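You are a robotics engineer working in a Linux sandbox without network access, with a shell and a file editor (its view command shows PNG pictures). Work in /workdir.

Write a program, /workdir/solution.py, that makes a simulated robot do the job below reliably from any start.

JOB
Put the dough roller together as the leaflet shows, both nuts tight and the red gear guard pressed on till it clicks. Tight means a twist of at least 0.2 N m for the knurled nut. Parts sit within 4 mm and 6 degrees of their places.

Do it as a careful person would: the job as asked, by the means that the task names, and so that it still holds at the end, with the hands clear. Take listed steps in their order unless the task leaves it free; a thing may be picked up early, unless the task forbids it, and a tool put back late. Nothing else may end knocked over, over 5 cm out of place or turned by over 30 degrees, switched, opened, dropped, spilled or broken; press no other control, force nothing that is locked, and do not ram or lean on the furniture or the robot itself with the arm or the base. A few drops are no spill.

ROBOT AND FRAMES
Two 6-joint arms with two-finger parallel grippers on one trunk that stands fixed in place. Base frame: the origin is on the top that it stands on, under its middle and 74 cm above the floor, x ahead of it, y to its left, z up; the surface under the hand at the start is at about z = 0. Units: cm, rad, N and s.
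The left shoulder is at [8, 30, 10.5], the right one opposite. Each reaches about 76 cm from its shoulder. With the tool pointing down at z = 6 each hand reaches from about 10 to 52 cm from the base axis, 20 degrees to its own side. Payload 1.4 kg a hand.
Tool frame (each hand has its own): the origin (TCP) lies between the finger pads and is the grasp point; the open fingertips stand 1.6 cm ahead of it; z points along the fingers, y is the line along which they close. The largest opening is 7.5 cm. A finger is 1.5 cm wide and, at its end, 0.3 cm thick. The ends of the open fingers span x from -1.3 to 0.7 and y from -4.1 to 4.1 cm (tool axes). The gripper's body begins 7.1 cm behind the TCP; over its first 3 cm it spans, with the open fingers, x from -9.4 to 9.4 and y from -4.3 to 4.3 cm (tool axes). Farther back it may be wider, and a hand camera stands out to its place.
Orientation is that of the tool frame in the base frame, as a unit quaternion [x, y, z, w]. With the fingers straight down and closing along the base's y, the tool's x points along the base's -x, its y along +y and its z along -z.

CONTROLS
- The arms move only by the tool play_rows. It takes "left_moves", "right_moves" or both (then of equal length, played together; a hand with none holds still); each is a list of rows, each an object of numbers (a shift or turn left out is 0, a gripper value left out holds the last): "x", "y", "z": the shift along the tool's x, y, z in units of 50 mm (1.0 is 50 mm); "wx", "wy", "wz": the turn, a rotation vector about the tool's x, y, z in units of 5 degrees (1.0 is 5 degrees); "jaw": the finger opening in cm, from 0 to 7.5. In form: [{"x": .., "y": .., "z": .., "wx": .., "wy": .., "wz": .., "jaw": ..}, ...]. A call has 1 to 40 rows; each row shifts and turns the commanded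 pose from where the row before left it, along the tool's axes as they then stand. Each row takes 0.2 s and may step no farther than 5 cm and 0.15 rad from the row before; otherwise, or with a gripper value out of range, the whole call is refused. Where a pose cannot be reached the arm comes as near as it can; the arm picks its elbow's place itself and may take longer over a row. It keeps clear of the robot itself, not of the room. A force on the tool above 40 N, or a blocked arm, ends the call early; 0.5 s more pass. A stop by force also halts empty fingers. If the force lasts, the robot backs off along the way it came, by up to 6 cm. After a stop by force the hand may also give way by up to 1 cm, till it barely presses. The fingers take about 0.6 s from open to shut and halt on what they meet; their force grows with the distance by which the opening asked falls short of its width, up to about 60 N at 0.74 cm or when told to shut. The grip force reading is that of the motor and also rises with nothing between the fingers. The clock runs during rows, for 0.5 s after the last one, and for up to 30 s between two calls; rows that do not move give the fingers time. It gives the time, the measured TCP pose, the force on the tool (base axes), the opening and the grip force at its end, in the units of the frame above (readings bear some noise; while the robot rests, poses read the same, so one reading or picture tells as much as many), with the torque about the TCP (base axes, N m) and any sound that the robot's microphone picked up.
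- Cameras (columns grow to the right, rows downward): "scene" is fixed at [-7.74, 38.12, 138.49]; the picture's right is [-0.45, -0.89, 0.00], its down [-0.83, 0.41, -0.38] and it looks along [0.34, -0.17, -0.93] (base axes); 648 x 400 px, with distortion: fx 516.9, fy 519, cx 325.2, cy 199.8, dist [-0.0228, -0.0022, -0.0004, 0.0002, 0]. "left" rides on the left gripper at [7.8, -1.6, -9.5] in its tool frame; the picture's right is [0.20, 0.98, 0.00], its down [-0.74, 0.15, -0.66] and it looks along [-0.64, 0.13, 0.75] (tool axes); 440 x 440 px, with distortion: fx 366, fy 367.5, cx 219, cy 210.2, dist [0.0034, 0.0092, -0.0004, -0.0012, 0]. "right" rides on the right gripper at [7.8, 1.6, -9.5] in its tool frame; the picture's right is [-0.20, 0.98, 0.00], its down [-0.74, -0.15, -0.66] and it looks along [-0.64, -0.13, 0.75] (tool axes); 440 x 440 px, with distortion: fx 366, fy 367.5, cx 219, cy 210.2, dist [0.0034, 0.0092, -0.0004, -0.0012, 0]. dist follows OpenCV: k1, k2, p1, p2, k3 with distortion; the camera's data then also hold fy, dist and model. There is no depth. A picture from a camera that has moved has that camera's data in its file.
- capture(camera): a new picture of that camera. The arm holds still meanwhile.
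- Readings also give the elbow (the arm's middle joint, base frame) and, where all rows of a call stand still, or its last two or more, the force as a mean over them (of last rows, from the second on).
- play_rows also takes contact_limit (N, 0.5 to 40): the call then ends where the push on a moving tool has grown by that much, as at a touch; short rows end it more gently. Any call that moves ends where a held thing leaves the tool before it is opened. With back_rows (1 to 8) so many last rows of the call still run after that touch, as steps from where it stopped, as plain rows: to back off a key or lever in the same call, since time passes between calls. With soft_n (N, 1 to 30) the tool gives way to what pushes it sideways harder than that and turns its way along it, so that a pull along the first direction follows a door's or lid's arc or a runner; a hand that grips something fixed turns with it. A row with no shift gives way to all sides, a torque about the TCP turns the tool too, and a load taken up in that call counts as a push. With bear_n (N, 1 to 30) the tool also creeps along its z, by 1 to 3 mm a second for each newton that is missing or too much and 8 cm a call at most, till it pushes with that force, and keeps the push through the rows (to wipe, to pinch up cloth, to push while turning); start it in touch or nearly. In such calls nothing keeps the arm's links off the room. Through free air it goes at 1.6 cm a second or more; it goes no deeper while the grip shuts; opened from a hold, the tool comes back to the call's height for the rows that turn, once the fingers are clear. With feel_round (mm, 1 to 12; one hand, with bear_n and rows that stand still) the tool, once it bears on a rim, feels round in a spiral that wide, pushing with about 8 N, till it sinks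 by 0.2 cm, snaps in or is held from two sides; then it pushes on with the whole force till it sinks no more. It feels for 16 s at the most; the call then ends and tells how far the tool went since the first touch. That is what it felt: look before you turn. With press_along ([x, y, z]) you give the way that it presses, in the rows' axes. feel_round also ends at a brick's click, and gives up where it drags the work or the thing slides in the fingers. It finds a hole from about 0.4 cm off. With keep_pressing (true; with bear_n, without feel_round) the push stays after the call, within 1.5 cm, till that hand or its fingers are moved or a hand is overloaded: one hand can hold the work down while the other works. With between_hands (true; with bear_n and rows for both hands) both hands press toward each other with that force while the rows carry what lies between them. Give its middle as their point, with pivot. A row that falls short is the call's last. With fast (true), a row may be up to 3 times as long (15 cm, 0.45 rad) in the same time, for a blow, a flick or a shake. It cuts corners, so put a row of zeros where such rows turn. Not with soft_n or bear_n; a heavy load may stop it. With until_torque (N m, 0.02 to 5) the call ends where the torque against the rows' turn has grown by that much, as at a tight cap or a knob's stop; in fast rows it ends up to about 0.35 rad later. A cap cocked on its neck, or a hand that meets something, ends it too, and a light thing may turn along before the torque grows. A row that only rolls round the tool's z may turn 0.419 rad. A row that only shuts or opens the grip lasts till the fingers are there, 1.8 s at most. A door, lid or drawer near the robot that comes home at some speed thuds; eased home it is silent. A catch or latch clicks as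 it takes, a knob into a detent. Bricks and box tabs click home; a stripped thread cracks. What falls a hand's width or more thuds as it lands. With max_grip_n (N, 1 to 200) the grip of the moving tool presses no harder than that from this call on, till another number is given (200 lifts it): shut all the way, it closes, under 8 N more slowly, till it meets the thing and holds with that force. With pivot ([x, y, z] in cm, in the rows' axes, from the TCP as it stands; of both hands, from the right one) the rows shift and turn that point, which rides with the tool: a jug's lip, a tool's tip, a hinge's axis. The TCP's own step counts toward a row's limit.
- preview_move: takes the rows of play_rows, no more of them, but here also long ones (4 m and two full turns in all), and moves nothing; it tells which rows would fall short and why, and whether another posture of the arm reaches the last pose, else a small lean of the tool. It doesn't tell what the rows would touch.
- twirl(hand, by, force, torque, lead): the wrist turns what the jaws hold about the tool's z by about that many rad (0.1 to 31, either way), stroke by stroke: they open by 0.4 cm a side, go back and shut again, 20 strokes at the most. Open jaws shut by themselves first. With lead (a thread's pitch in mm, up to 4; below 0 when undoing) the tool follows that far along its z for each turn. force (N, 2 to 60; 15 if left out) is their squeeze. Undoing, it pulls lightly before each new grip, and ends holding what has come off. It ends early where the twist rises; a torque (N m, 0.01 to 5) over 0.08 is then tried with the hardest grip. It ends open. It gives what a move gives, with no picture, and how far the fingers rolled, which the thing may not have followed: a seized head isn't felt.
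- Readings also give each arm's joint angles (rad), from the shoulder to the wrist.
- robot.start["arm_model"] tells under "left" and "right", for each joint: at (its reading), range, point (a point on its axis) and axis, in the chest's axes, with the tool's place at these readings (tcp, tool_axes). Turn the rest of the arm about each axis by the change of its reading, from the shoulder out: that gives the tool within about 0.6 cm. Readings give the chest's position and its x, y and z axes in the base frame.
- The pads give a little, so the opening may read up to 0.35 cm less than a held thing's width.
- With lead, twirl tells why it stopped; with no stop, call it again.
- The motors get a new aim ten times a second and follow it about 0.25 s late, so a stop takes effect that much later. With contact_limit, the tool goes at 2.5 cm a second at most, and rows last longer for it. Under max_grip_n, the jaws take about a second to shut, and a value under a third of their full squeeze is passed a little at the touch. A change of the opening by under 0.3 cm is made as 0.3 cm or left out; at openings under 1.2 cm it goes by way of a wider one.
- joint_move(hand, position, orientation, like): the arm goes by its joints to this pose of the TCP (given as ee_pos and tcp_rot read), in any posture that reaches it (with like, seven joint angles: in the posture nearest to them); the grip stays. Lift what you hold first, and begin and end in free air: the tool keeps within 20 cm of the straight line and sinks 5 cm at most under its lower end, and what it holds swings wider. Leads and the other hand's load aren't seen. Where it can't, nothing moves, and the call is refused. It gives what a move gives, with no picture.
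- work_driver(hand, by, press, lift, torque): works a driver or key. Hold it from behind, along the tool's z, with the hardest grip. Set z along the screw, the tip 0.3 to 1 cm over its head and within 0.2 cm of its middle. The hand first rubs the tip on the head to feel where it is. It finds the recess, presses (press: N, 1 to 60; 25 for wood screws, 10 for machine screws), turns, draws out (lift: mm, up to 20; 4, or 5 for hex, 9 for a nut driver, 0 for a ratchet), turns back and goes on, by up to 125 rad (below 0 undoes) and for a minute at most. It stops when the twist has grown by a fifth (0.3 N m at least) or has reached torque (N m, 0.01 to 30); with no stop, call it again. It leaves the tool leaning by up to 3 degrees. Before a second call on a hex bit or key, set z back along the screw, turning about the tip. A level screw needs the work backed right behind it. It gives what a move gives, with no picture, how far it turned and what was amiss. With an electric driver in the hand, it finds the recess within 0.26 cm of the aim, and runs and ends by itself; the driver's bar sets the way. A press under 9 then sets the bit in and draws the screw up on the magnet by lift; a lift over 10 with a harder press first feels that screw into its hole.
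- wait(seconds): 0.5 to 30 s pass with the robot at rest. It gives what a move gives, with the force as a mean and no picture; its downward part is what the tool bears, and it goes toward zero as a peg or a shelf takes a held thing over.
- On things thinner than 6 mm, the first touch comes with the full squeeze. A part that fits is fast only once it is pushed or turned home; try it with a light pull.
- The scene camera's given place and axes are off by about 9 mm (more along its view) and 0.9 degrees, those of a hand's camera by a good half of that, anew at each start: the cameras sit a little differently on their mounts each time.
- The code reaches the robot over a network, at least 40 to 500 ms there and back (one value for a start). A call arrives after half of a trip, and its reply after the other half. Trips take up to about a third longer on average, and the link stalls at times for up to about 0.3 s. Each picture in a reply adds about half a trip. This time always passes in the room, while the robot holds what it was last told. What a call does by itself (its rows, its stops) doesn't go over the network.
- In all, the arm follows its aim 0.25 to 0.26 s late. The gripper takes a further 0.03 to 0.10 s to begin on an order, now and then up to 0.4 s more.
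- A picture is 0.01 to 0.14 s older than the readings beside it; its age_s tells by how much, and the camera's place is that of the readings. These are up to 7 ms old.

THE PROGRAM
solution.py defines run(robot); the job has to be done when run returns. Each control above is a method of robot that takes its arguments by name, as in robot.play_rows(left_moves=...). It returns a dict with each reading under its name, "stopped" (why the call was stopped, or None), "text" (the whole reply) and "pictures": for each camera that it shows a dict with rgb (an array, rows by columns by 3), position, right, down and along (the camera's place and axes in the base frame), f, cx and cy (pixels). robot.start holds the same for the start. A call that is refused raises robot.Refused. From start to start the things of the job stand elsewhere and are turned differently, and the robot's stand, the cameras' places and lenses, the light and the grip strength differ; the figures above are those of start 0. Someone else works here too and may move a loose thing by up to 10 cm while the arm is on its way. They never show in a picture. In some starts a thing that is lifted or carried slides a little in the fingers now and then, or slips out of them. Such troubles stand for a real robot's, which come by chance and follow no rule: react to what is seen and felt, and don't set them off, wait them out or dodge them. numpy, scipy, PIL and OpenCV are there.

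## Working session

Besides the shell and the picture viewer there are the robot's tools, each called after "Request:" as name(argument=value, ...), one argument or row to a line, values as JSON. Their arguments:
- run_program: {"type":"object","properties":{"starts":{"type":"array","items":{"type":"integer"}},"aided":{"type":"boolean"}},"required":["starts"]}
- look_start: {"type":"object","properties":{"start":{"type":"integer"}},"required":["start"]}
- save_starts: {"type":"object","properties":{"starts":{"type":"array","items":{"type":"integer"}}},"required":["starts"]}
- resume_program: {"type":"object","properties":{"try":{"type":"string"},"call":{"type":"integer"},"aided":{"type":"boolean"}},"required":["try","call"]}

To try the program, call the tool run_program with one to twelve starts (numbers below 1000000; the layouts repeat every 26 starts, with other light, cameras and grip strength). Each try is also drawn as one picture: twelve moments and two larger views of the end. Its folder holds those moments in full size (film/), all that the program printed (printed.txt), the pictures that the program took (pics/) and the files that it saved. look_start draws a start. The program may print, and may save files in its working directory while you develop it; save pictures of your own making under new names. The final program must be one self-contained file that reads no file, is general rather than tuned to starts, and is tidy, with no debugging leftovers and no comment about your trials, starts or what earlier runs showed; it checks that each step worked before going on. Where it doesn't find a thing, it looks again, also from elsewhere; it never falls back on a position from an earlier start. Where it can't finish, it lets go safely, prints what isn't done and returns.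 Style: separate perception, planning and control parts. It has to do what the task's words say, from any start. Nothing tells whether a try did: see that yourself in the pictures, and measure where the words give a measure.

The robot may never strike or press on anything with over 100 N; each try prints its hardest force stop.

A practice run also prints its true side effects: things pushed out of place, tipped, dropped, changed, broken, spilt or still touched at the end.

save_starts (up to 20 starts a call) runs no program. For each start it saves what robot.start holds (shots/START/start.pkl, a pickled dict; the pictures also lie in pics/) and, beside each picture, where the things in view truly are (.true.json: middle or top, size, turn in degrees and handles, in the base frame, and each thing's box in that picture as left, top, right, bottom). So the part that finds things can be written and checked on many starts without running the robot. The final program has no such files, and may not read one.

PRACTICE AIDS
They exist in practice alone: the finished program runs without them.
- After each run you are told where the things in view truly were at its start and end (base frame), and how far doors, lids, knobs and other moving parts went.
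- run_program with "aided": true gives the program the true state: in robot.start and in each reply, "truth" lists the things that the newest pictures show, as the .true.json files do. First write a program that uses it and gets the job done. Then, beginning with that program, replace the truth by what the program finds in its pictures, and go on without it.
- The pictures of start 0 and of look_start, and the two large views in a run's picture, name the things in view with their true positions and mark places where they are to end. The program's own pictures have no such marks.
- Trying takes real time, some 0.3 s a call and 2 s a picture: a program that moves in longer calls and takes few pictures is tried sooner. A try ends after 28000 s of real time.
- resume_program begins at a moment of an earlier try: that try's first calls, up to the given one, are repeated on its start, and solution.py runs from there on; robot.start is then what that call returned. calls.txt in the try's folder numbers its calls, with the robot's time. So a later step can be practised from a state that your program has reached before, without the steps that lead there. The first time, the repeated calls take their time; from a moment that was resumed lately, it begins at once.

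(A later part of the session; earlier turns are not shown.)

```bash
cd /workdir; ls -la . src dev exp; wc -l src/*.py
```

```text
.:
total 132
drwxr-xr-x  9 agent agent  4096 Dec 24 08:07 .
drwxr-xr-x 22 root  root   4096 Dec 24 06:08 ..
drwxr-xr-x  2 agent agent  4096 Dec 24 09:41 dev
drwxr-xr-x  2 agent agent  4096 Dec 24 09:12 exp
drwxr-xr-x  2 agent agent  4096 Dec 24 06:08 pics
-rw-r--r--  1 agent agent    12 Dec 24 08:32 resume.txt
drwxr-xr-x 42 agent agent  4096 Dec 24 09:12 runs
drwxr-xr-x 42 agent agent  4096 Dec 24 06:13 shots
-rw-r--r--  1 agent agent 83076 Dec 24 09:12 solution.py
drwxr-xr-x  2 agent agent  4096 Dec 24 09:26 src
drwxr-xr-x  3 agent agent  4096 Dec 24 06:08 start0

dev:
total 188904
drwxr-xr-x 2 agent agent      4096 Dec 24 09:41 .
drwxr-xr-x 9 agent agent      4096 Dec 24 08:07 ..
-rw-r--r-- 1 agent agent      1787 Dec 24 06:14 base0.py
-rw-r--r-- 1 agent agent      6567 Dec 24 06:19 base1.py
-rw-r--r-- 1 agent agent      2228 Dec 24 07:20 c1.py
-rw-r--r-- 1 agent agent       402 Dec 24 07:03 c2.py
-rw-r--r-- 1 agent agent      2403 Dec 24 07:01 c3.py
-rw-r--r-- 1 agent agent      2647 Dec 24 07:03 c4.py
-rw-r--r-- 1 agent agent      1190 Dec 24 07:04 c5.py
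-rw-r--r-- 1 agent agent      3139 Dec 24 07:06 c6.py
-rw-r--r-- 1 agent agent      7116 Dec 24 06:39 fit0.py
-rw-r--r-- 1 agent agent      1541 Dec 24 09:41 h1.py
-rw-r--r-- 1 agent agent      1606 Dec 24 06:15 kin0.py
-rw-r--r-- 1 agent agent      3484 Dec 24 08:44 lib.py
-rw-r--r-- 1 agent agent      3903 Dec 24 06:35 m_finger.py
-rw-r--r-- 1 agent agent      1953 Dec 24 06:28 m_frame.py
-rw-r--r-- 1 agent agent      4171 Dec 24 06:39 m_parts.py
-rw-r--r-- 1 agent agent       525 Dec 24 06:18 mont.py
-rw-r--r-- 1 agent agent       732 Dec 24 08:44 n1.py
-rw-r--r-- 1 agent agent       998 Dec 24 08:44 n2.py
-rw-r--r-- 1 agent agent      2133 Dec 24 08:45 n3.py
-rw-r--r-- 1 agent agent       765 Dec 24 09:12 n4.py
-rw-r--r-- 1 agent agent 143403396 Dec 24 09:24 partviews.pkl
-rw-r--r-- 1 agent agent      1812 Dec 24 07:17 plan.py
-rw-r--r-- 1 agent agent      2603 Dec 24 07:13 reach.py
-rw-r--r-- 1 agent agent       499 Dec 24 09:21 s1.py
-rw-r--r-- 1 agent agent       676 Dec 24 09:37 s10.py
-rw-r--r-- 1 agent agent       555 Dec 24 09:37 s11.py
-rw-r--r-- 1 agent agent       617 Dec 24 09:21 s2.py
-rw-r--r-- 1 agent agent      1073 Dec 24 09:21 s3.py
-rw-r--r-- 1 agent agent      2890 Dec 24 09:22 s4.py
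-rw-r--r-- 1 agent agent      2020 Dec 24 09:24 s5.py
-rw-r--r-- 1 agent agent      1006 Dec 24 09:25 s6.py
-rw-r--r-- 1 agent agent      2094 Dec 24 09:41 s7.py
-rw-r--r-- 1 agent agent       836 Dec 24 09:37 s8.py
-rw-r--r-- 1 agent agent       648 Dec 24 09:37 s9.py
-rw-r--r-- 1 agent agent  49861772 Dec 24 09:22 scenes.pkl
-rw-r--r-- 1 agent agent      2464 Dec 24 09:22 sv.py
-rw-r--r-- 1 agent agent       823 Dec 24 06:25 zoom.py

exp:
total 84
drwxr-xr-x 2 agent agent 4096 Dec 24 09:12 .
drwxr-xr-x 9 agent agent 4096 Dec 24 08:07 ..
-rw-r--r-- 1 agent agent 6690 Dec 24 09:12 aid.py
-rw-r--r-- 1 agent agent 1052 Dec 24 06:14 e1.py
-rw-r--r-- 1 agent agent 1478 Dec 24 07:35 e10.py
-rw-r--r-- 1 agent agent  860 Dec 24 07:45 e11.py
-rw-r--r-- 1 agent agent 1747 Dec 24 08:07 e12.py
-rw-r--r-- 1 agent agent 1740 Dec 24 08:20 e13.py
-rw-r--r-- 1 agent agent 2215 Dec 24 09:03 e14.py
-rw-r--r-- 1 agent agent 1595 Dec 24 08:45 e15.py
-rw-r--r-- 1 agent agent 1567 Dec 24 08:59 e16.py
-rw-r--r-- 1 agent agent 1228 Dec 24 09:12 e17.py
-rw-r--r-- 1 agent agent  492 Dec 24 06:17 e2.py
-rw-r--r-- 1 agent agent 1799 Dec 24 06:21 e3.py
-rw-r--r-- 1 agent agent 1830 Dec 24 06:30 e4.py
-rw-r--r-- 1 agent agent 1243 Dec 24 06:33 e5.py
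-rw-r--r-- 1 agent agent 2267 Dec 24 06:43 e6.py
-rw-r--r-- 1 agent agent 2635 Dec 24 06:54 e7.py
-rw-r--r-- 1 agent agent 1998 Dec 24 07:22 e8.py
-rw-r--r-- 1 agent agent 1744 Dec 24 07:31 e9.py

src:
total 124
drwxr-xr-x 2 agent agent  4096 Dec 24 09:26 .
drwxr-xr-x 9 agent agent  4096 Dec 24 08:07 ..
-rw-r--r-- 1 agent agent  8672 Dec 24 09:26 a_geometry.py
-rw-r--r-- 1 agent agent  5722 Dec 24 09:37 b_kinematics.py
-rw-r--r-- 1 agent agent 12565 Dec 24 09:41 c_parts.py
-rw-r--r-- 1 agent agent 11162 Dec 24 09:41 d_edges.py
-rw-r--r-- 1 agent agent  9943 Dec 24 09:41 d_tints.py
-rw-r--r-- 1 agent agent  3145 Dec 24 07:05 e_calibration.py
-rw-r--r-- 1 agent agent  1429 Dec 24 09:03 f_world.py
-rw-r--r-- 1 agent agent  4613 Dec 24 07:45 g_sight.py
-rw-r--r-- 1 agent agent  9687 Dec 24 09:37 h_space.py
-rw-r--r-- 1 agent agent  7874 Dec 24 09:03 i_grips.py
-rw-r--r-- 1 agent agent  5557 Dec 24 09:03 j_arms.py
-rw-r--r-- 1 agent agent  8360 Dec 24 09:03 k_job.py
  245 src/a_geometry.py
  127 src/b_kinematics.py
  239 src/c_parts.py
  224 src/d_edges.py
  172 src/d_tints.py
   66 src/e_calibration.py
   38 src/f_world.py
   83 src/g_sight.py
  181 src/h_space.py
  158 src/i_grips.py
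  115 src/j_arms.py
  170 src/k_job.py
 1818 total
```

```bash
cd /workdir; cat src/a_geometry.py src/b_kinematics.py
```

```text
"""Assembles the dough roller as its leaflet shows.

Lengths are in cm, angles in rad, forces in N. A pose is a 4 x 4 matrix.
"""
import functools
import itertools
from dataclasses import dataclass, field

import cv2
import numpy as np
from scipy.optimize import least_squares, linear_sum_assignment
from scipy.sparse.csgraph import dijkstra
from scipy.spatial import ConvexHull, cKDTree
from scipy.spatial.transform import Rotation

# ======================================================================================
# Geometry
# ======================================================================================

UP = np.array([0.0, 0.0, 1.0])
DEG = np.pi / 180


def rot_x(a):
    c, s = np.cos(a), np.sin(a)
    return np.array([[1, 0, 0], [0, c, -s], [0, s, c]])


def rot_y(a):
    c, s = np.cos(a), np.sin(a)
    return np.array([[c, 0, s], [0, 1, 0], [-s, 0, c]])


def rot_z(a):
    c, s = np.cos(a), np.sin(a)
    return np.array([[c, -s, 0], [s, c, 0], [0, 0, 1]])


def rot_of(vector):
    return cv2.Rodrigues(np.asarray(vector, float))[0]


def rotvec(R):
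    return Rotation.from_matrix(R).as_rotvec()


def pose(position=(0, 0, 0), R=None):
    T = np.eye(4)
    T[:3, 3] = position
    if R is not None:
        T[:3, :3] = R
    return T


def flat_pose(x, y, yaw, z=0.0):
    return pose((x, y, z), rot_z(yaw))


def inv(T):
    return pose(-T[:3, :3].T @ T[:3, 3], T[:3, :3].T)


def apply(T, points):
    return np.asarray(points, float) @ T[:3, :3].T + T[:3, 3]


def shifted(T, shift):
    return pose(T[:3, 3] + shift, T[:3, :3])


def turned(T, about, yaw):
    """T turned about the upright line through a point."""
    return pose(about, rot_z(yaw)) @ shifted(T, -about)


def nudged(T, step):
    """T moved by a shift and a rotation vector, both in its own axes."""
    return T @ pose(step[:3], rot_of(step[3:]))


def step_to(A, B):
    """The step that nudges A into B."""
    D = inv(A) @ B
    return np.r_[D[:3, 3], rotvec(D[:3, :3])]


def blend(A, B, t):
    return nudged(A, t * step_to(A, B))


def distance(A, B):
    step = step_to(A, B)
    return np.linalg.norm(step[:3]), np.linalg.norm(step[3:])


def yaw_of(T):
    return np.arctan2(T[1, 0], T[0, 0])


def tilt_of(T):
    return np.arccos(np.clip(T[2, 2], -1, 1))


def wrapped(angle, period=2 * np.pi):
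    return (angle + period / 2) % period - period / 2


def unit(v):
    return v / np.maximum(np.linalg.norm(v, axis=-1, keepdims=True), 1e-12)


def orthonormal(M):
    U, _, V = np.linalg.svd(M)
    return U @ V


class Solid:
    """A convex body between two rings of corners; a smooth one has no edges along its side."""

    def __init__(self, low, high, paint, smooth=False):
        self.low, self.high = np.array(low, float), np.array(high, float)
        self.paint, self.smooth = paint, smooth
        self.corners = np.vstack([self.low, self.high])
        self.middle = self.corners.mean(0)
        self.radius = np.linalg.norm(self.corners - self.middle, axis=1).max()
        ahead_low, ahead_high = np.roll(self.low, -1, 0), np.roll(self.high, -1, 0)
        sides = np.cross(ahead_high - self.low, self.high - ahead_low)
        ends = [np.cross(ring, np.roll(ring, -1, 0)).sum(0) for ring in (self.low, self.high)]
        anchors = np.vstack([(self.low + ahead_high) / 2, self.low[:1], self.high[:1]])
        normals = unit(np.vstack([sides] + ends))
        self.normals = normals * np.sign(((anchors - self.middle) * normals).sum(1))[:, None]
        self.offsets = (self.corners @ self.normals.T).max(0)

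    def depth(self, points):
        """How far the points lie outside (below 0: inside)."""
        return (points @ self.normals.T - self.offsets).max(-1)

    def entry(self, eye, rays):
        """The multiple of each ray at which it enters, or infinity."""
        gap = self.offsets - self.normals @ eye
        rate = rays @ self.normals.T
        rate = np.where(np.abs(rate) < 1e-12, 1e-12, rate)
        t = gap / rate
        enter = np.where(rate < 0, t, -np.inf).max(1)
        leave = np.where(rate > 0, t, np.inf).min(1)
        return np.where((enter < leave) & (leave > 0), enter, np.inf)

    def moved(self, T):
        return Solid(apply(T, self.low), apply(T, self.high), self.paint, self.smooth)


def ring(outline, axis, at):
    return np.insert(np.array(outline, float), axis, at, axis=1)


def prism(outline, axis, start, end, paint):
    return Solid(ring(outline, axis, start), ring(outline, axis, end), paint)


def box(xs, ys, zs, paint):
    return prism([(xs[0], ys[0]), (xs[1], ys[0]), (xs[1], ys[1]), (xs[0], ys[1])], 2, *zs, paint)


def circle(centre, radius, sides=24):
    a = np.arange(sides) * 2 * np.pi / sides
    return np.array(centre) + radius * np.c_[np.cos(a), np.sin(a)]


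def rod(centre, radius, axis, start, end, paint, end_radius=None, sides=24):
    return Solid(ring(circle(centre, radius, sides), axis, start),
                 ring(circle(centre, end_radius or radius, sides), axis, end), paint, smooth=True)


class Shape:
    """A rigid body made of convex solids, with points spread along the edges that a picture shows."""

    def __init__(self, solids, marks=(), spacing=0.15, like=None):
        self.solids = solids
        self.corners = np.vstack([s.corners for s in solids])
        self.low, self.high = self.corners.min(0), self.corners.max(0)
        self.middle = (self.low + self.high) / 2
        self.radius = np.linalg.norm(self.corners - self.middle, axis=1).max()
        starts, ends, sides, drawn = [], [], [], []
        for s in solids:
            count = len(s.low)
            starts += [s.low, s.high, s.low]
            ends += [np.roll(s.low, -1, 0), np.roll(s.high, -1, 0), s.high]
            beside = np.stack([np.roll(s.normals[:count], 1, 0), s.normals[:count]], 1)
            sides += [np.zeros((2 * count, 2, 3)), beside * s.smooth]
            drawn += [False] * (3 * count)
        for outline in marks:
            starts.append(outline)
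            ends.append(np.roll(outline, -1, 0))
            sides.append(np.zeros((len(outline), 2, 3)))
            drawn += [True] * len(outline)
        starts, ends, sides = np.vstack(starts), np.vstack(ends), np.vstack(sides)
        spans = ends - starts
        if like is None:
            counts = np.maximum(1, np.round(np.linalg.norm(spans, axis=1) / spacing)).astype(int)
            edge = np.repeat(np.arange(len(counts)), counts)
            share = np.concatenate([(np.arange(n) + 0.5) / n for n in counts])
            true = np.array(drawn)[edge] | self._on_edge(
                starts[edge] + share[:, None] * spans[edge], unit(spans[edge]), sides[edge].any((1, 2)))
            self.edge, self.share = edge[true], share[true]
        else:
            self.edge, self.share = like.edge, like.share
        self.points = starts[self.edge] + self.share[:, None] * spans[self.edge]
        self.tangents = unit(spans[self.edge])
        self.sides = sides[self.edge]
        self.smooth = self.sides.any((1, 2))

    def _on_edge(self, points, tangents, smooth):
        """False where an edge of one solid is buried in the body or lies in a flat face of it."""
        u = unit(np.cross(tangents, [0.31, 0.57, 0.76]))
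        v = np.cross(tangents, u)
        inside = np.zeros(len(points), int)
        for a in np.arange(16) * np.pi / 8:
            inside += self.depth(points + 0.01 * (np.cos(a) * u + np.sin(a) * v)) < 0
        return (inside < 15) & (smooth | (inside != 8))

    def depth(self, points):
        return np.min([s.depth(points) for s in self.solids], 0)

    def cast(self, eye, rays):
        """For each ray from the eye, the multiple at which it meets the body, and which solid it meets."""
        nearest, which = np.full(len(rays), np.inf), np.full(len(rays), -1)
        ways = unit(rays)
        for k, s in enumerate(self.solids):
            to = s.middle - eye
            near = np.flatnonzero(to @ to - (ways @ to) ** 2 < s.radius ** 2)
            if len(near):
                t = s.entry(eye, rays[near])
                closer = t < nearest[near]
                nearest[near[closer]], which[near[closer]] = t[closer], k
        return nearest, which

    def hides(self, eye, points, slack=0.0):
        rays = points - eye
        return self.cast(eye, rays)[0] < 1 - slack / np.linalg.norm(rays, axis=1)

    def seen_from(self, eye):
        """The indices of the edge points that the body itself leaves in view."""
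        facing = np.einsum('nij,nj->ni', self.sides, self.points - eye)
        index = np.flatnonzero(~self.smooth | (facing[:, 0] * facing[:, 1] < 0))
        return index[~self.hides(eye, self.points[index], 0.05)]


# ======================================================================================
# The robot's build
# ======================================================================================

SIDES = {'left': 1, 'right': -1}
JOINT_RANGE = np.array([[-2.58, 3.01], [-1.53, 2.05], [0.035, 3.05], [-1.535, 1.535], [0.035, 3.1], [-2.059, 2.059]])
UPPER_ARM, FOREARM, WRIST = 26.4, np.array([24.5, 0.0, 6.0]), 7.4
HAND = np.array([-4.4, 0.0, -16.63])
DOWN = np.diag([-1.0, 1.0, -1.0])
FULL_OPENING = 7.5
FINGERTIP = 1.64


def other_side(side):
    return 'left' if side == 'right' else 'right'


def shoulder(side):
    return np.array([6.0, 30.0 * SIDES[side], 10.495])


def turns(axis, angles):
    """A stack of rotations about one of the three axes."""
    c, s = np.cos(angles), np.sin(angles)
    R = np.zeros(np.shape(angles) + (3, 3))
    i, j = (axis + 1) % 3, (axis + 2) % 3
    R[..., axis, axis], R[..., i, i], R[..., j, j], R[..., j, i], R[..., i, j] = 1, c, c, s, -s
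    return R


def chain(side, q):
    """The tool's pose and the places of shoulder, elbow and the two wrist joints, for one or many postures."""
    q, s = np.moveaxis(np.asarray(q, float), -1, 0), SIDES[side]
    R = turns(2, -s * q[0])
    joints = [shoulder(side) + R @ [2.0, 0, 0]]
    for angle, link in ((q[1], [0, 0, UPPER_ARM]), (q[2] - np.pi / 2, FOREARM), (q[3] - np.pi / 2, [0, 0, -WRIST])):
        R = R @ turns(1, angle)
        joints.append(joints[-1] + R @ link)
    R = R @ turns(0, s * (q[4] - np.pi / 2)) @ turns(2, s * q[5])
    T = np.zeros(R.shape[:-2] + (4, 4))
    T[..., :3, :3], T[..., :3, 3], T[..., 3, 3] = R @ DOWN, joints[-1] + R @ HAND, 1
    return T, np.stack(joints, -2)


def tool_at(side, q):
    return chain(side, q)[0]


def posture_for(side, T):
    """The joint angles for one or many tool poses; not a number where the arm is too short."""
    s, R = SIDES[side], T[..., :3, :3] @ DOWN
    wrist = T[..., :3, 3] - R @ HAND - shoulder(side)
    bearing = np.arctan2(wrist[..., 1], wrist[..., 0])
    R = turns(2, -bearing) @ R
    roll = -np.arcsin(np.clip(R[..., 1, 2], -1, 1))
    pitch, spin = np.arctan2(R[..., 0, 2], R[..., 2, 2]), np.arctan2(R[..., 1, 0], R[..., 1, 1])
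    out = np.hypot(wrist[..., 0], wrist[..., 1]) - 2 + WRIST * np.sin(pitch)
    up = wrist[..., 2] + WRIST * np.cos(pitch)
    fore = np.linalg.norm(FOREARM)
    cosine = (out ** 2 + up ** 2 - UPPER_ARM ** 2 - fore ** 2) / (2 * UPPER_ARM * fore)
    bend = np.arccos(np.where(np.abs(cosine) <= 1, cosine, np.nan))
    lean = np.arctan2(out, up) - np.arctan2(fore * np.sin(bend), UPPER_ARM + fore * np.cos(bend))
    elbow = bend + np.arctan2(FOREARM[2], FOREARM[0])
    return np.stack([-s * bearing, lean, elbow, pitch + np.pi - lean - elbow, np.pi / 2 + s * roll, s * spin], -1)


def leeway(q):
    """How far a posture is from the nearest end of a joint's range."""
    return np.nan_to_num(np.minimum(q - JOINT_RANGE[:, 0], JOINT_RANGE[:, 1] - q).min(-1), nan=-1.0)


def pointing(yaw, pitch=0.0):
    """The tool's axes with the fingers down, leaning by the pitch toward the yaw's direction."""
    return rot_z(yaw) @ DOWN @ rot_y(-pitch)


# Sections through a finger: z, its two bounds in x, and its inner and outer face beyond half the opening.
FINGER_SECTIONS = np.array([
    [1.64, -0.405, 0.662, 0.0, 0.28], [0.5, -1.473, 0.667, 0.0, 0.49], [-0.8, -2.627, 0.671, 0.063, 0.697],
    [-2.0, -3.725, 0.676, 0.142, 1.137], [-3.2, -4.803, 0.681, 0.214, 1.651], [-4.4, -6.553, 0.685, 0.299, 2.141],
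    [-5.5, -8.583, 0.69, 0.225, 2.653]])


@functools.lru_cache(200)
def fingers(opening):
    solids = []
    for s in (-1, 1):
        rings = [ring([(x, s * (opening / 2 + y)) for x, y in ((x0, y0), (x1, y0), (x1, y1), (x0, y1))], 2, z)
                 for z, x0, x1, y0, y1 in FINGER_SECTIONS]
        solids += [Solid(low, high, 'hand') for low, high in zip(rings, rings[1:])]
    return Shape(solids, spacing=0.12)


def beam(start, end, half_width):
    """A box around the line between two points."""
    along = unit(np.array(end, float) - start)
    u = unit(np.cross(along, [0.01, 0.02, 1.0]))
    square = half_width * (circle((0, 0), 1.08, 8) @ [u, np.cross(along, u)])
    return Solid(start + square - along * half_width * 0.7, end + square + along * half_width * 0.7, 'arm')


def hand_solids(side, opening):
    """The gripper with its camera, in the tool's axes."""
    y = -1.6 * SIDES[side]
    wide = max(4.3, opening / 2 + 2.7)
    return fingers(round(opening, 1)).solids + [
        box((-9.4, 0.7), (-4.3, 4.3), (-10.1, -6.3), 'hand'), rod((-4.4, 0), 3.4, 2, -20, -10.1, 'hand', sides=8),
        box((6.2, 9.4), (y - 1.6, y + 1.6), (-11.8, -8.2), 'hand'), beam(np.array([-2, 0, -13.5]), np.array([7, y, -11.2]), 1.0)
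    ] + [box((-9.2, 0.7), (s * opening / 2, s * wide), (-7.1, -5.5), 'hand') for s in BOTH]


def arm_solids(side, q, opening):
    T, joints = chain(side, q)
    plane = rot_z(-SIDES[side] * q[0])
    bend = joints[1] + plane @ rot_y(q[1] + q[2] - np.pi / 2) @ (FOREARM * UP)
    motor = joints[3] + plane @ rot_y(q[1:4].sum() - np.pi) @ [6.0, 0, 0]
    line = [*joints[:2], bend, *joints[2:], motor]
    links = [beam(a, b, width) for a, b, width in zip(line, line[1:], (4.2, 5.2, 4.2, 3.6, 3.4))]
    return links + [solid.moved(T) for solid in hand_solids(side, opening)]


FEET = Shape([box((2.5, 9.5), (y - 9.95, y + 9.95), (0, 0.2), 'arm') for y in (-30, 30)] + [rod((0, 0), 5.0, 2, 0, 4, 'arm')], spacing=0.5)
COLUMNS = [rod(shoulder(side)[:2], 4.8, 2, 0, 14, 'arm', sides=12) for side in SIDES]
MAST = [beam(4 * UP, np.array([-16, 0, 56]), 3.0), beam(np.array([-16, 0, 56]), np.array([-9, 0, 72]), 3.0),
        box((-16, -5), (-6, 6), (62, 75), 'arm')]
```

```bash
cd /workdir; cat src/c_parts.py
```

```text
# ======================================================================================
# The things on the table, and the leaflet's steps
# ======================================================================================

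BOTH = (-1, 1)
UPRIGHT_X, UPRIGHT_TOP, STUD_Y, STUD_TOP, SLOT_FLOOR = 7.1, 11.19, -2.5, 13.8, 4.5
WING_TOP, PLATE_Y, PLATE_PIN_TOP, BASE_TOP, BLOCK_TOP = 7.39, 6.61, 8.6, 1.4, 2.8
NUT_WIDTH, NUT_PILOT, NUT_PITCH = 2.7, 0.6, 0.1
HALF_TURN = pose(R=rot_z(np.pi))


@dataclass(eq=False)
class Grip:
    """The tool's pose in a part's axes, the part's width there, and how much the grip is disliked."""
    pose: np.ndarray
    width: float
    cost: float


@dataclass(eq=False)
class Kind:
    """`twins` are the turns that leave it looking the same, `usual` the ways it is laid out, `rests` the ways it can lie
    on the bare table, and `behind` is what stands unseen behind it. `turning` holds the grips for setting it upright."""
    name: str
    shape: Shape
    count: int = 1
    twins: list = field(default_factory=lambda: [np.eye(4)])
    rests: list = field(default_factory=lambda: [np.eye(4)])
    grips: list = field(default_factory=list)
    turning: list = field(default_factory=list)
    usual: list = None
    round_about: int = None
    behind: list = field(default_factory=list)

    def __post_init__(self):
        self.usual = self.usual or self.rests[:1]
        self.ways = self.usual + [rest for rest in self.rests if rest is not self.usual[0]]

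    def is_upright(self, T):
        return not self.turning or max((T @ twin)[2, 2] for twin in self.twins) > 0.8

    @property
    def bulk(self):
        """The solids to keep clear of."""
        return self.shape.solids + self.behind

    def period(self, rest):
        """The least turn on the table after which it looks the same, when it lies in this way."""
        if self.round_about is not None and abs(rest[2, self.round_about]) > 0.99:
            return 1e-3
        return np.pi if self.round_about is None and len(self.twins) > 1 and abs(rest[2, 2]) > 0.999 else 2 * np.pi

    def twin_nearest(self, T, other):
        """The pose that looks like T and is turned most like the other pose."""
        if self.round_about is None:
            return max((T @ twin for twin in self.twins), key=lambda t: np.trace(t[:3, :3].T @ other[:3, :3]))
        D = T[:3, :3].T @ other[:3, :3]
        i, j = (self.round_about + 1) % 3, (self.round_about + 2) % 3
        return T @ pose(R=turns(self.round_about, np.arctan2(D[j, i] - D[i, j], D[i, i] + D[j, j])))


def lying(shape, *rotations):
    return [pose((0, 0, -(shape.corners @ R.T)[:, 2].min()), R) for R in rotations]


def grips_at(tip, across, toward, width, cost=0.0, pitches=(0, 10, 20, 30, 40, -10, -20)):
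    """Grips that close along `across` with the fingertips at `tip`, pointing about along `toward`."""
    grips = []
    across, toward = np.array(across, float), np.array(toward, float)
    for s, pitch in itertools.product(BOTH, pitches):
        R = np.c_[np.cross(s * across, toward), s * across, toward] @ rot_y(-pitch * DEG)
        point = np.array(tip) - toward * 0.5 * abs(np.sin(pitch * DEG))
        grips.append(Grip(pose(point - R @ [0.13, 0, FINGERTIP], R), width, cost + (pitch / 20) ** 2 + (pitch < 0) * 0.3))
    return grips


def grips_round(point, across, toward, width, angles=range(0, 360, 15)):
    """Grips that close along `across` with the pads on a point, coming from all round."""
    return [Grip(pose(point, np.c_[np.cross(s * across, toward), s * across, toward] @ rot_y(a * DEG)) @ pose((0, 0, 0.6 - FINGERTIP)),
                 width, 0.8) for s in BOTH for a in angles]


X, Y, Z = np.eye(3)
ON_SIDE, ON_FACE, UPSIDE_DOWN = rot_x(np.pi / 2), rot_y(np.pi / 2), rot_x(np.pi)


def frame_kind():
    solids = [box((-9.89, 12.39), (-8.39, 8.39), (0.16, 1.38), 'blue'), box((9.0, 11.04), (-2.15, 2.15), (1.38, BLOCK_TOP), 'red')]
    for x in (-UPRIGHT_X, UPRIGHT_X):
        xs = (x - 0.776, x + 0.776)
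        solids += [box(xs, (-3.565, 3.565), (1.38, 4.48), 'blue'),
                   rod((x, STUD_Y), 0.26, 2, UPRIGHT_TOP, STUD_TOP, 'steel', sides=12),
                   rod((x, -STUD_Y), 0.26, 2, UPRIGHT_TOP, 12.2, 'steel', sides=12)]
        for s in BOTH:
            wing = [(s * 3.565, 4.07), (s * 3.565, WING_TOP), (s * 8.775, WING_TOP), (s * 8.775, 6.7)]
            solids += [box(xs, (s * 1.338, s * 3.565), (4.48, UPRIGHT_TOP), 'blue'), prism(wing, 0, *xs, 'blue'),
                       rod((x, s * PLATE_Y), 0.26, 2, WING_TOP, PLATE_PIN_TOP, 'steel', sides=12)]
    label = ring([(-5.04, -8.03), (5.04, -8.03), (5.04, -6.0), (-5.04, -6.0)], 2, 1.38)
    return Kind('frame', Shape(solids, [label], 0.25))


def bearing_kind(name, height, paint, tips):
    floor, solids = height - 1.44, []
    for xs, half in (((-1.2, -0.89), 1.79), ((-0.89, 0.89), 1.23), ((0.89, 1.2), 1.79)):
        solids.append(box(xs, (-half, half), (0.04, floor), paint))
        for s in BOTH:
            outline = [(0.675, floor), (half, floor), (half, height - 0.03), (0.855, height - 0.03), (0.675, height - 0.36)]
            solids.append(prism(np.array(outline) * [s, 1], 0, *xs, paint))
    shape = Shape(solids, spacing=0.1)
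    grips = [grip for y, z, cost in tips for grip in grips_at((0, y, z), X, -Z, 2.4, cost)]
    turning = grips_round((0, 0, min(height / 2, floor - 0.1)), X, -Z, 2.4)
    turning += grips_round(shape.middle, Y, -Z, 3.6, [a for a in range(0, 360, 15) if 30 < a % 180 < 150])
    return Kind(name, shape, 2, [np.eye(4), HALF_TURN], lying(shape, np.eye(3), ON_SIDE, ON_FACE, UPSIDE_DOWN), grips, turning)


def roll_kind(name, wheel):
    solids = [rod((0, 0), 2.0, 0, -5.68, 5.68, 'steel', sides=32), rod((0, 0), 2.2, 0, 9.4, 10.4, 'white'),
              rod((0, 0), 0.6, 0, -11.7 if wheel else -8.6, 9.4, 'steel', sides=16)]
    if wheel:
        solids.append(rod((0, 0), 3.92, 0, -12.75, -11.7, 'black', sides=32))
    grips = [grip for x in (0, -1.2, 1.2, -2.4, 2.4) for grip in grips_at((x, 0, -1.0), Y, -Z, 4.0, 0.25 * x * x)]
    twins = [pose(R=rot_x(a * DEG)) for a in (0, 15, -15, 30, -30, 45, -45)]
    shape = Shape(solids)
    return Kind(name, shape, 1, twins, lying(shape, rot_y((4.4 if wheel else -0.7) * DEG)), grips, usual=[pose((0, 0, 4.6))], round_about=0)


def cap_kind():
    holes = [ring(circle((0, s * STUD_Y), 0.378, 16), 2, z) for s in BOTH for z in (0, 1.2)]
    shape = Shape([box((-0.89, 0.89), (-3.785, 3.785), (0, 1.2), 'steel')], holes, 0.1)
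    grips = [grip for y, cost in ((STUD_Y, 0), (-STUD_Y, 0.5)) for grip in grips_at((0, y, 0.2), X, -Z, 1.8, cost)]
    turning = grips_round((0, 2.9, 0.6), X, -Z, 1.8) + grips_round((0, 3.1, 0.6), Z, X, 1.2)
    twins = [turn @ flip for turn in (np.eye(4), HALF_TURN) for flip in (np.eye(4), pose((0, 0, 1.2), UPSIDE_DOWN))]
    return Kind('cap', shape, 2, twins, lying(shape, np.eye(3), ON_FACE, ON_SIDE), grips, turning)


def nut_kind():
    solids = [rod((0, 0), 0.75, 2, 0, 0.62, 'brass'), rod((0, 0), 1.394, 2, 0.62, 1.57, 'brass', sides=32),
              rod((0, 0), 0.837, 2, 1.69, 1.7, 'steel')]
    shape = Shape(solids, [ring(circle((0, 0), 0.327), 2, z) for z in (0, 1.7)], 0.08)
    twins = [pose(R=rot_z(a * DEG)) for a in range(0, 360, 20)]
    return Kind('nut', shape, 2, twins, lying(shape, np.eye(3), UPSIDE_DOWN, ON_FACE), grips_at((0, 0, 0.35), Y, -Z, NUT_WIDTH)[:7],
                grips_round((0, 0, 1.05), Y, -Z, NUT_WIDTH)[:24], round_about=2)


def guard_kind():
    shape = Shape([box((0.99, 1.23), (-2.77, 2.77), (0, 11.88), 'red'), box((-1.23, 1.23), (-2.77, 2.77), (11.64, 11.88), 'red')]
                  + [box((-1.23, 1.23), (s * 2.53, s * 2.77), (0, 11.88), 'red') for s in BOTH])
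    grips = [grip for x, z, cost in ((0.2, 9.6, 0), (0.6, 10.4, 0.5), (0.2, 8.0, 0.5))
             for grip in grips_at((x, 0, z), Y, -Z, 5.6, cost, range(-70, 50, 10))]
    turning = [grip for z in (1.8, 6.0, 10.0) for grip in grips_round((0.2, 0, z), Y, -Z, 5.6, range(45, 316, 15) if z == 6 else range(0, 360, 15))]
    turning += [grip for s in BOTH for grip in grips_round((0, s * 2.3, 11.2), X, -Z, 2.5)]
    rests = lying(shape, np.eye(3), ON_FACE, ON_FACE.T, ON_SIDE, ON_SIDE.T, UPSIDE_DOWN)
    return Kind('guard', shape, 1, rests=rests, grips=grips, turning=turning)


def plate_kind():
    holes = [ring(circle((s * UPRIGHT_X, 0), 0.39, 16), 2, 0.48) for s in BOTH]
    shape = Shape([box((-8, 8), (-2.5, 2.5), (0.02, 0.48), 'white')]
                  + [box((s * 5.41, s * 5.78), (-2.5, 2.5), (0.48, 1.68), 'white') for s in BOTH], holes)
    grips = [grip for x in (0, -1.5, 1.5) for grip in grips_at((x, 0, 0.04), Y, -Z, 5.0, 0.6 + 0.3 * x * x)]
    grips += [grip for s in BOTH for y in (0, -1.0, 1.0, -2.0, 2.0) for grip in grips_at((s * 5.6, y, 0.68), X, -Z, 0.4, 0.3 * y * y)]
    usual = lying(shape, np.eye(3), rot_x(15 * DEG), rot_y(7 * DEG)) + [pose(1.2 * UP)]
    return Kind('plate', shape, 2, [np.eye(4), HALF_TURN], usual[:1], grips, usual=usual)


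def roll_rest_kind():
    solids = [box((-8.5, 8.5), (-6, 6), (0, 0.4), 'brown')]
    for x, y in itertools.product((-6.9, 6.9), (-4.5, 4.5)):
        solids.append(box((x - 0.5, x + 0.5), (y - 1.2, y + 1.2), (0.4, 4.0), 'brown'))
        solids += [box((x - 0.5, x + 0.5), (y + s * 0.7, y + s * 1.2), (4.0, 4.8), 'brown') for s in BOTH]
    return Kind('roll rest', Shape(solids, spacing=0.3), twins=[np.eye(4), HALF_TURN])


def plate_rest_kind():
    solids = [box((s * 3.5, s * 4.5), (-7.2, 7.2), (0, 1.2), 'brown') for s in BOTH] + [box((-3.5, 3.5), (-0.5, 0.5), (0, 0.8), 'brown')]
    return Kind('plate rest', Shape(solids, spacing=0.3), twins=[np.eye(4), HALF_TURN])


def leaflet_kind():
    sheet = prism([(0, 0), (0.6, 0), (13.6, 26.5), (13, 26.7)], 0, -21, 21, 'steel')
    prop = prism([(8, 15), (19.5, 0), (8, 0)], 0, -19, 19, 'steel')
    return Kind('leaflet', Shape([sheet], spacing=0.6), behind=[prop, box((-150, 150), (19, 40), (0, 150), 'wall')])


FRAME, CAP, NUT, GUARD, PLATE = frame_kind(), cap_kind(), nut_kind(), guard_kind(), plate_kind()
SHORT_BEARING = bearing_kind('short bearing', 2.4, 'brass', [(0, 0.22, 0), (1.2, 0.9, 1.0), (-1.2, 0.9, 1.0)])
TALL_BEARING = bearing_kind('tall bearing', 4.2, 'black', [(0, 1.7, 0)])
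PLAIN_ROLL, WHEEL_ROLL = roll_kind('plain roll', False), roll_kind('handwheel roll', True)
ROLL_REST, PLATE_REST, LEAFLET = roll_rest_kind(), plate_rest_kind(), leaflet_kind()
ROLLING_PIN = Kind('rolling pin', Shape([rod((0, 2.75), 2.75, 0, -13, 13, 'wood'), rod((0, 2.75), 1.3, 0, -21, 21, 'wood')], spacing=0.5),
                   twins=[np.eye(4), HALF_TURN])
BY_SIZE = [[LEAFLET], [FRAME], [WHEEL_ROLL, PLAIN_ROLL, PLATE], [GUARD], [ROLL_REST], [PLATE_REST], [ROLLING_PIN],
           [CAP, TALL_BEARING, SHORT_BEARING, NUT]]
EVERYTHING = [kind for group in BY_SIZE for kind in group for _ in range(kind.count)]


@dataclass(eq=False)
class Step:
    """A part's place in the frame's axes. `way` holds the shifts from that place, in their order, through
    which the part comes to it; at the `gate` shift, the last free one, it is lined up."""
    kind: Kind
    seat: np.ndarray
    way: list

    @property
    def gate(self):
        return self.way[-1]


def straight_down(kind, x, y, z, free_at, *higher):
    return Step(kind, pose((x, y, z)), [UP * (level - z) for level in (*higher, free_at)])


def leaflet_steps():
    """The steps in the leaflet's order; those within one list may come in either order."""
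    ends = (-UPRIGHT_X, UPRIGHT_X)
    return [
        [straight_down(SHORT_BEARING, x, 0, SLOT_FLOOR, UPRIGHT_TOP + 0.45) for x in ends],
        [straight_down(PLAIN_ROLL, 0, 0, SLOT_FLOOR + 1.56, SLOT_FLOOR + 4.6, UPRIGHT_TOP + 1.2)],
        [straight_down(TALL_BEARING, x, 0, SLOT_FLOOR + 2.4, UPRIGHT_TOP + 0.45) for x in ends],
        [straight_down(WHEEL_ROLL, 0, 0, SLOT_FLOOR + 5.76, UPRIGHT_TOP + 1.9)],
        [straight_down(CAP, x, 0, UPRIGHT_TOP, STUD_TOP + 0.4) for x in ends],
        [straight_down(NUT, x, STUD_Y, UPRIGHT_TOP + 1.2, STUD_TOP + 0.4) for x in ends],
        [Step(GUARD, pose((10.2, 0, BASE_TOP)), [np.array([2.6, 0, 1.8]), np.array([0, 0, 1.8])])],
        [straight_down(PLATE, 0, s * PLATE_Y, WING_TOP, PLATE_PIN_TOP + 0.45) for s in BOTH]]


@dataclass(eq=False)
class Thing:
    """Something on the table. `exact` tells that a hand's camera has measured it since it last moved."""
    kind: Kind
    pose: np.ndarray
    exact: bool = False

    @property
    def middle(self):
        return apply(self.pose, self.kind.shape.middle)
```

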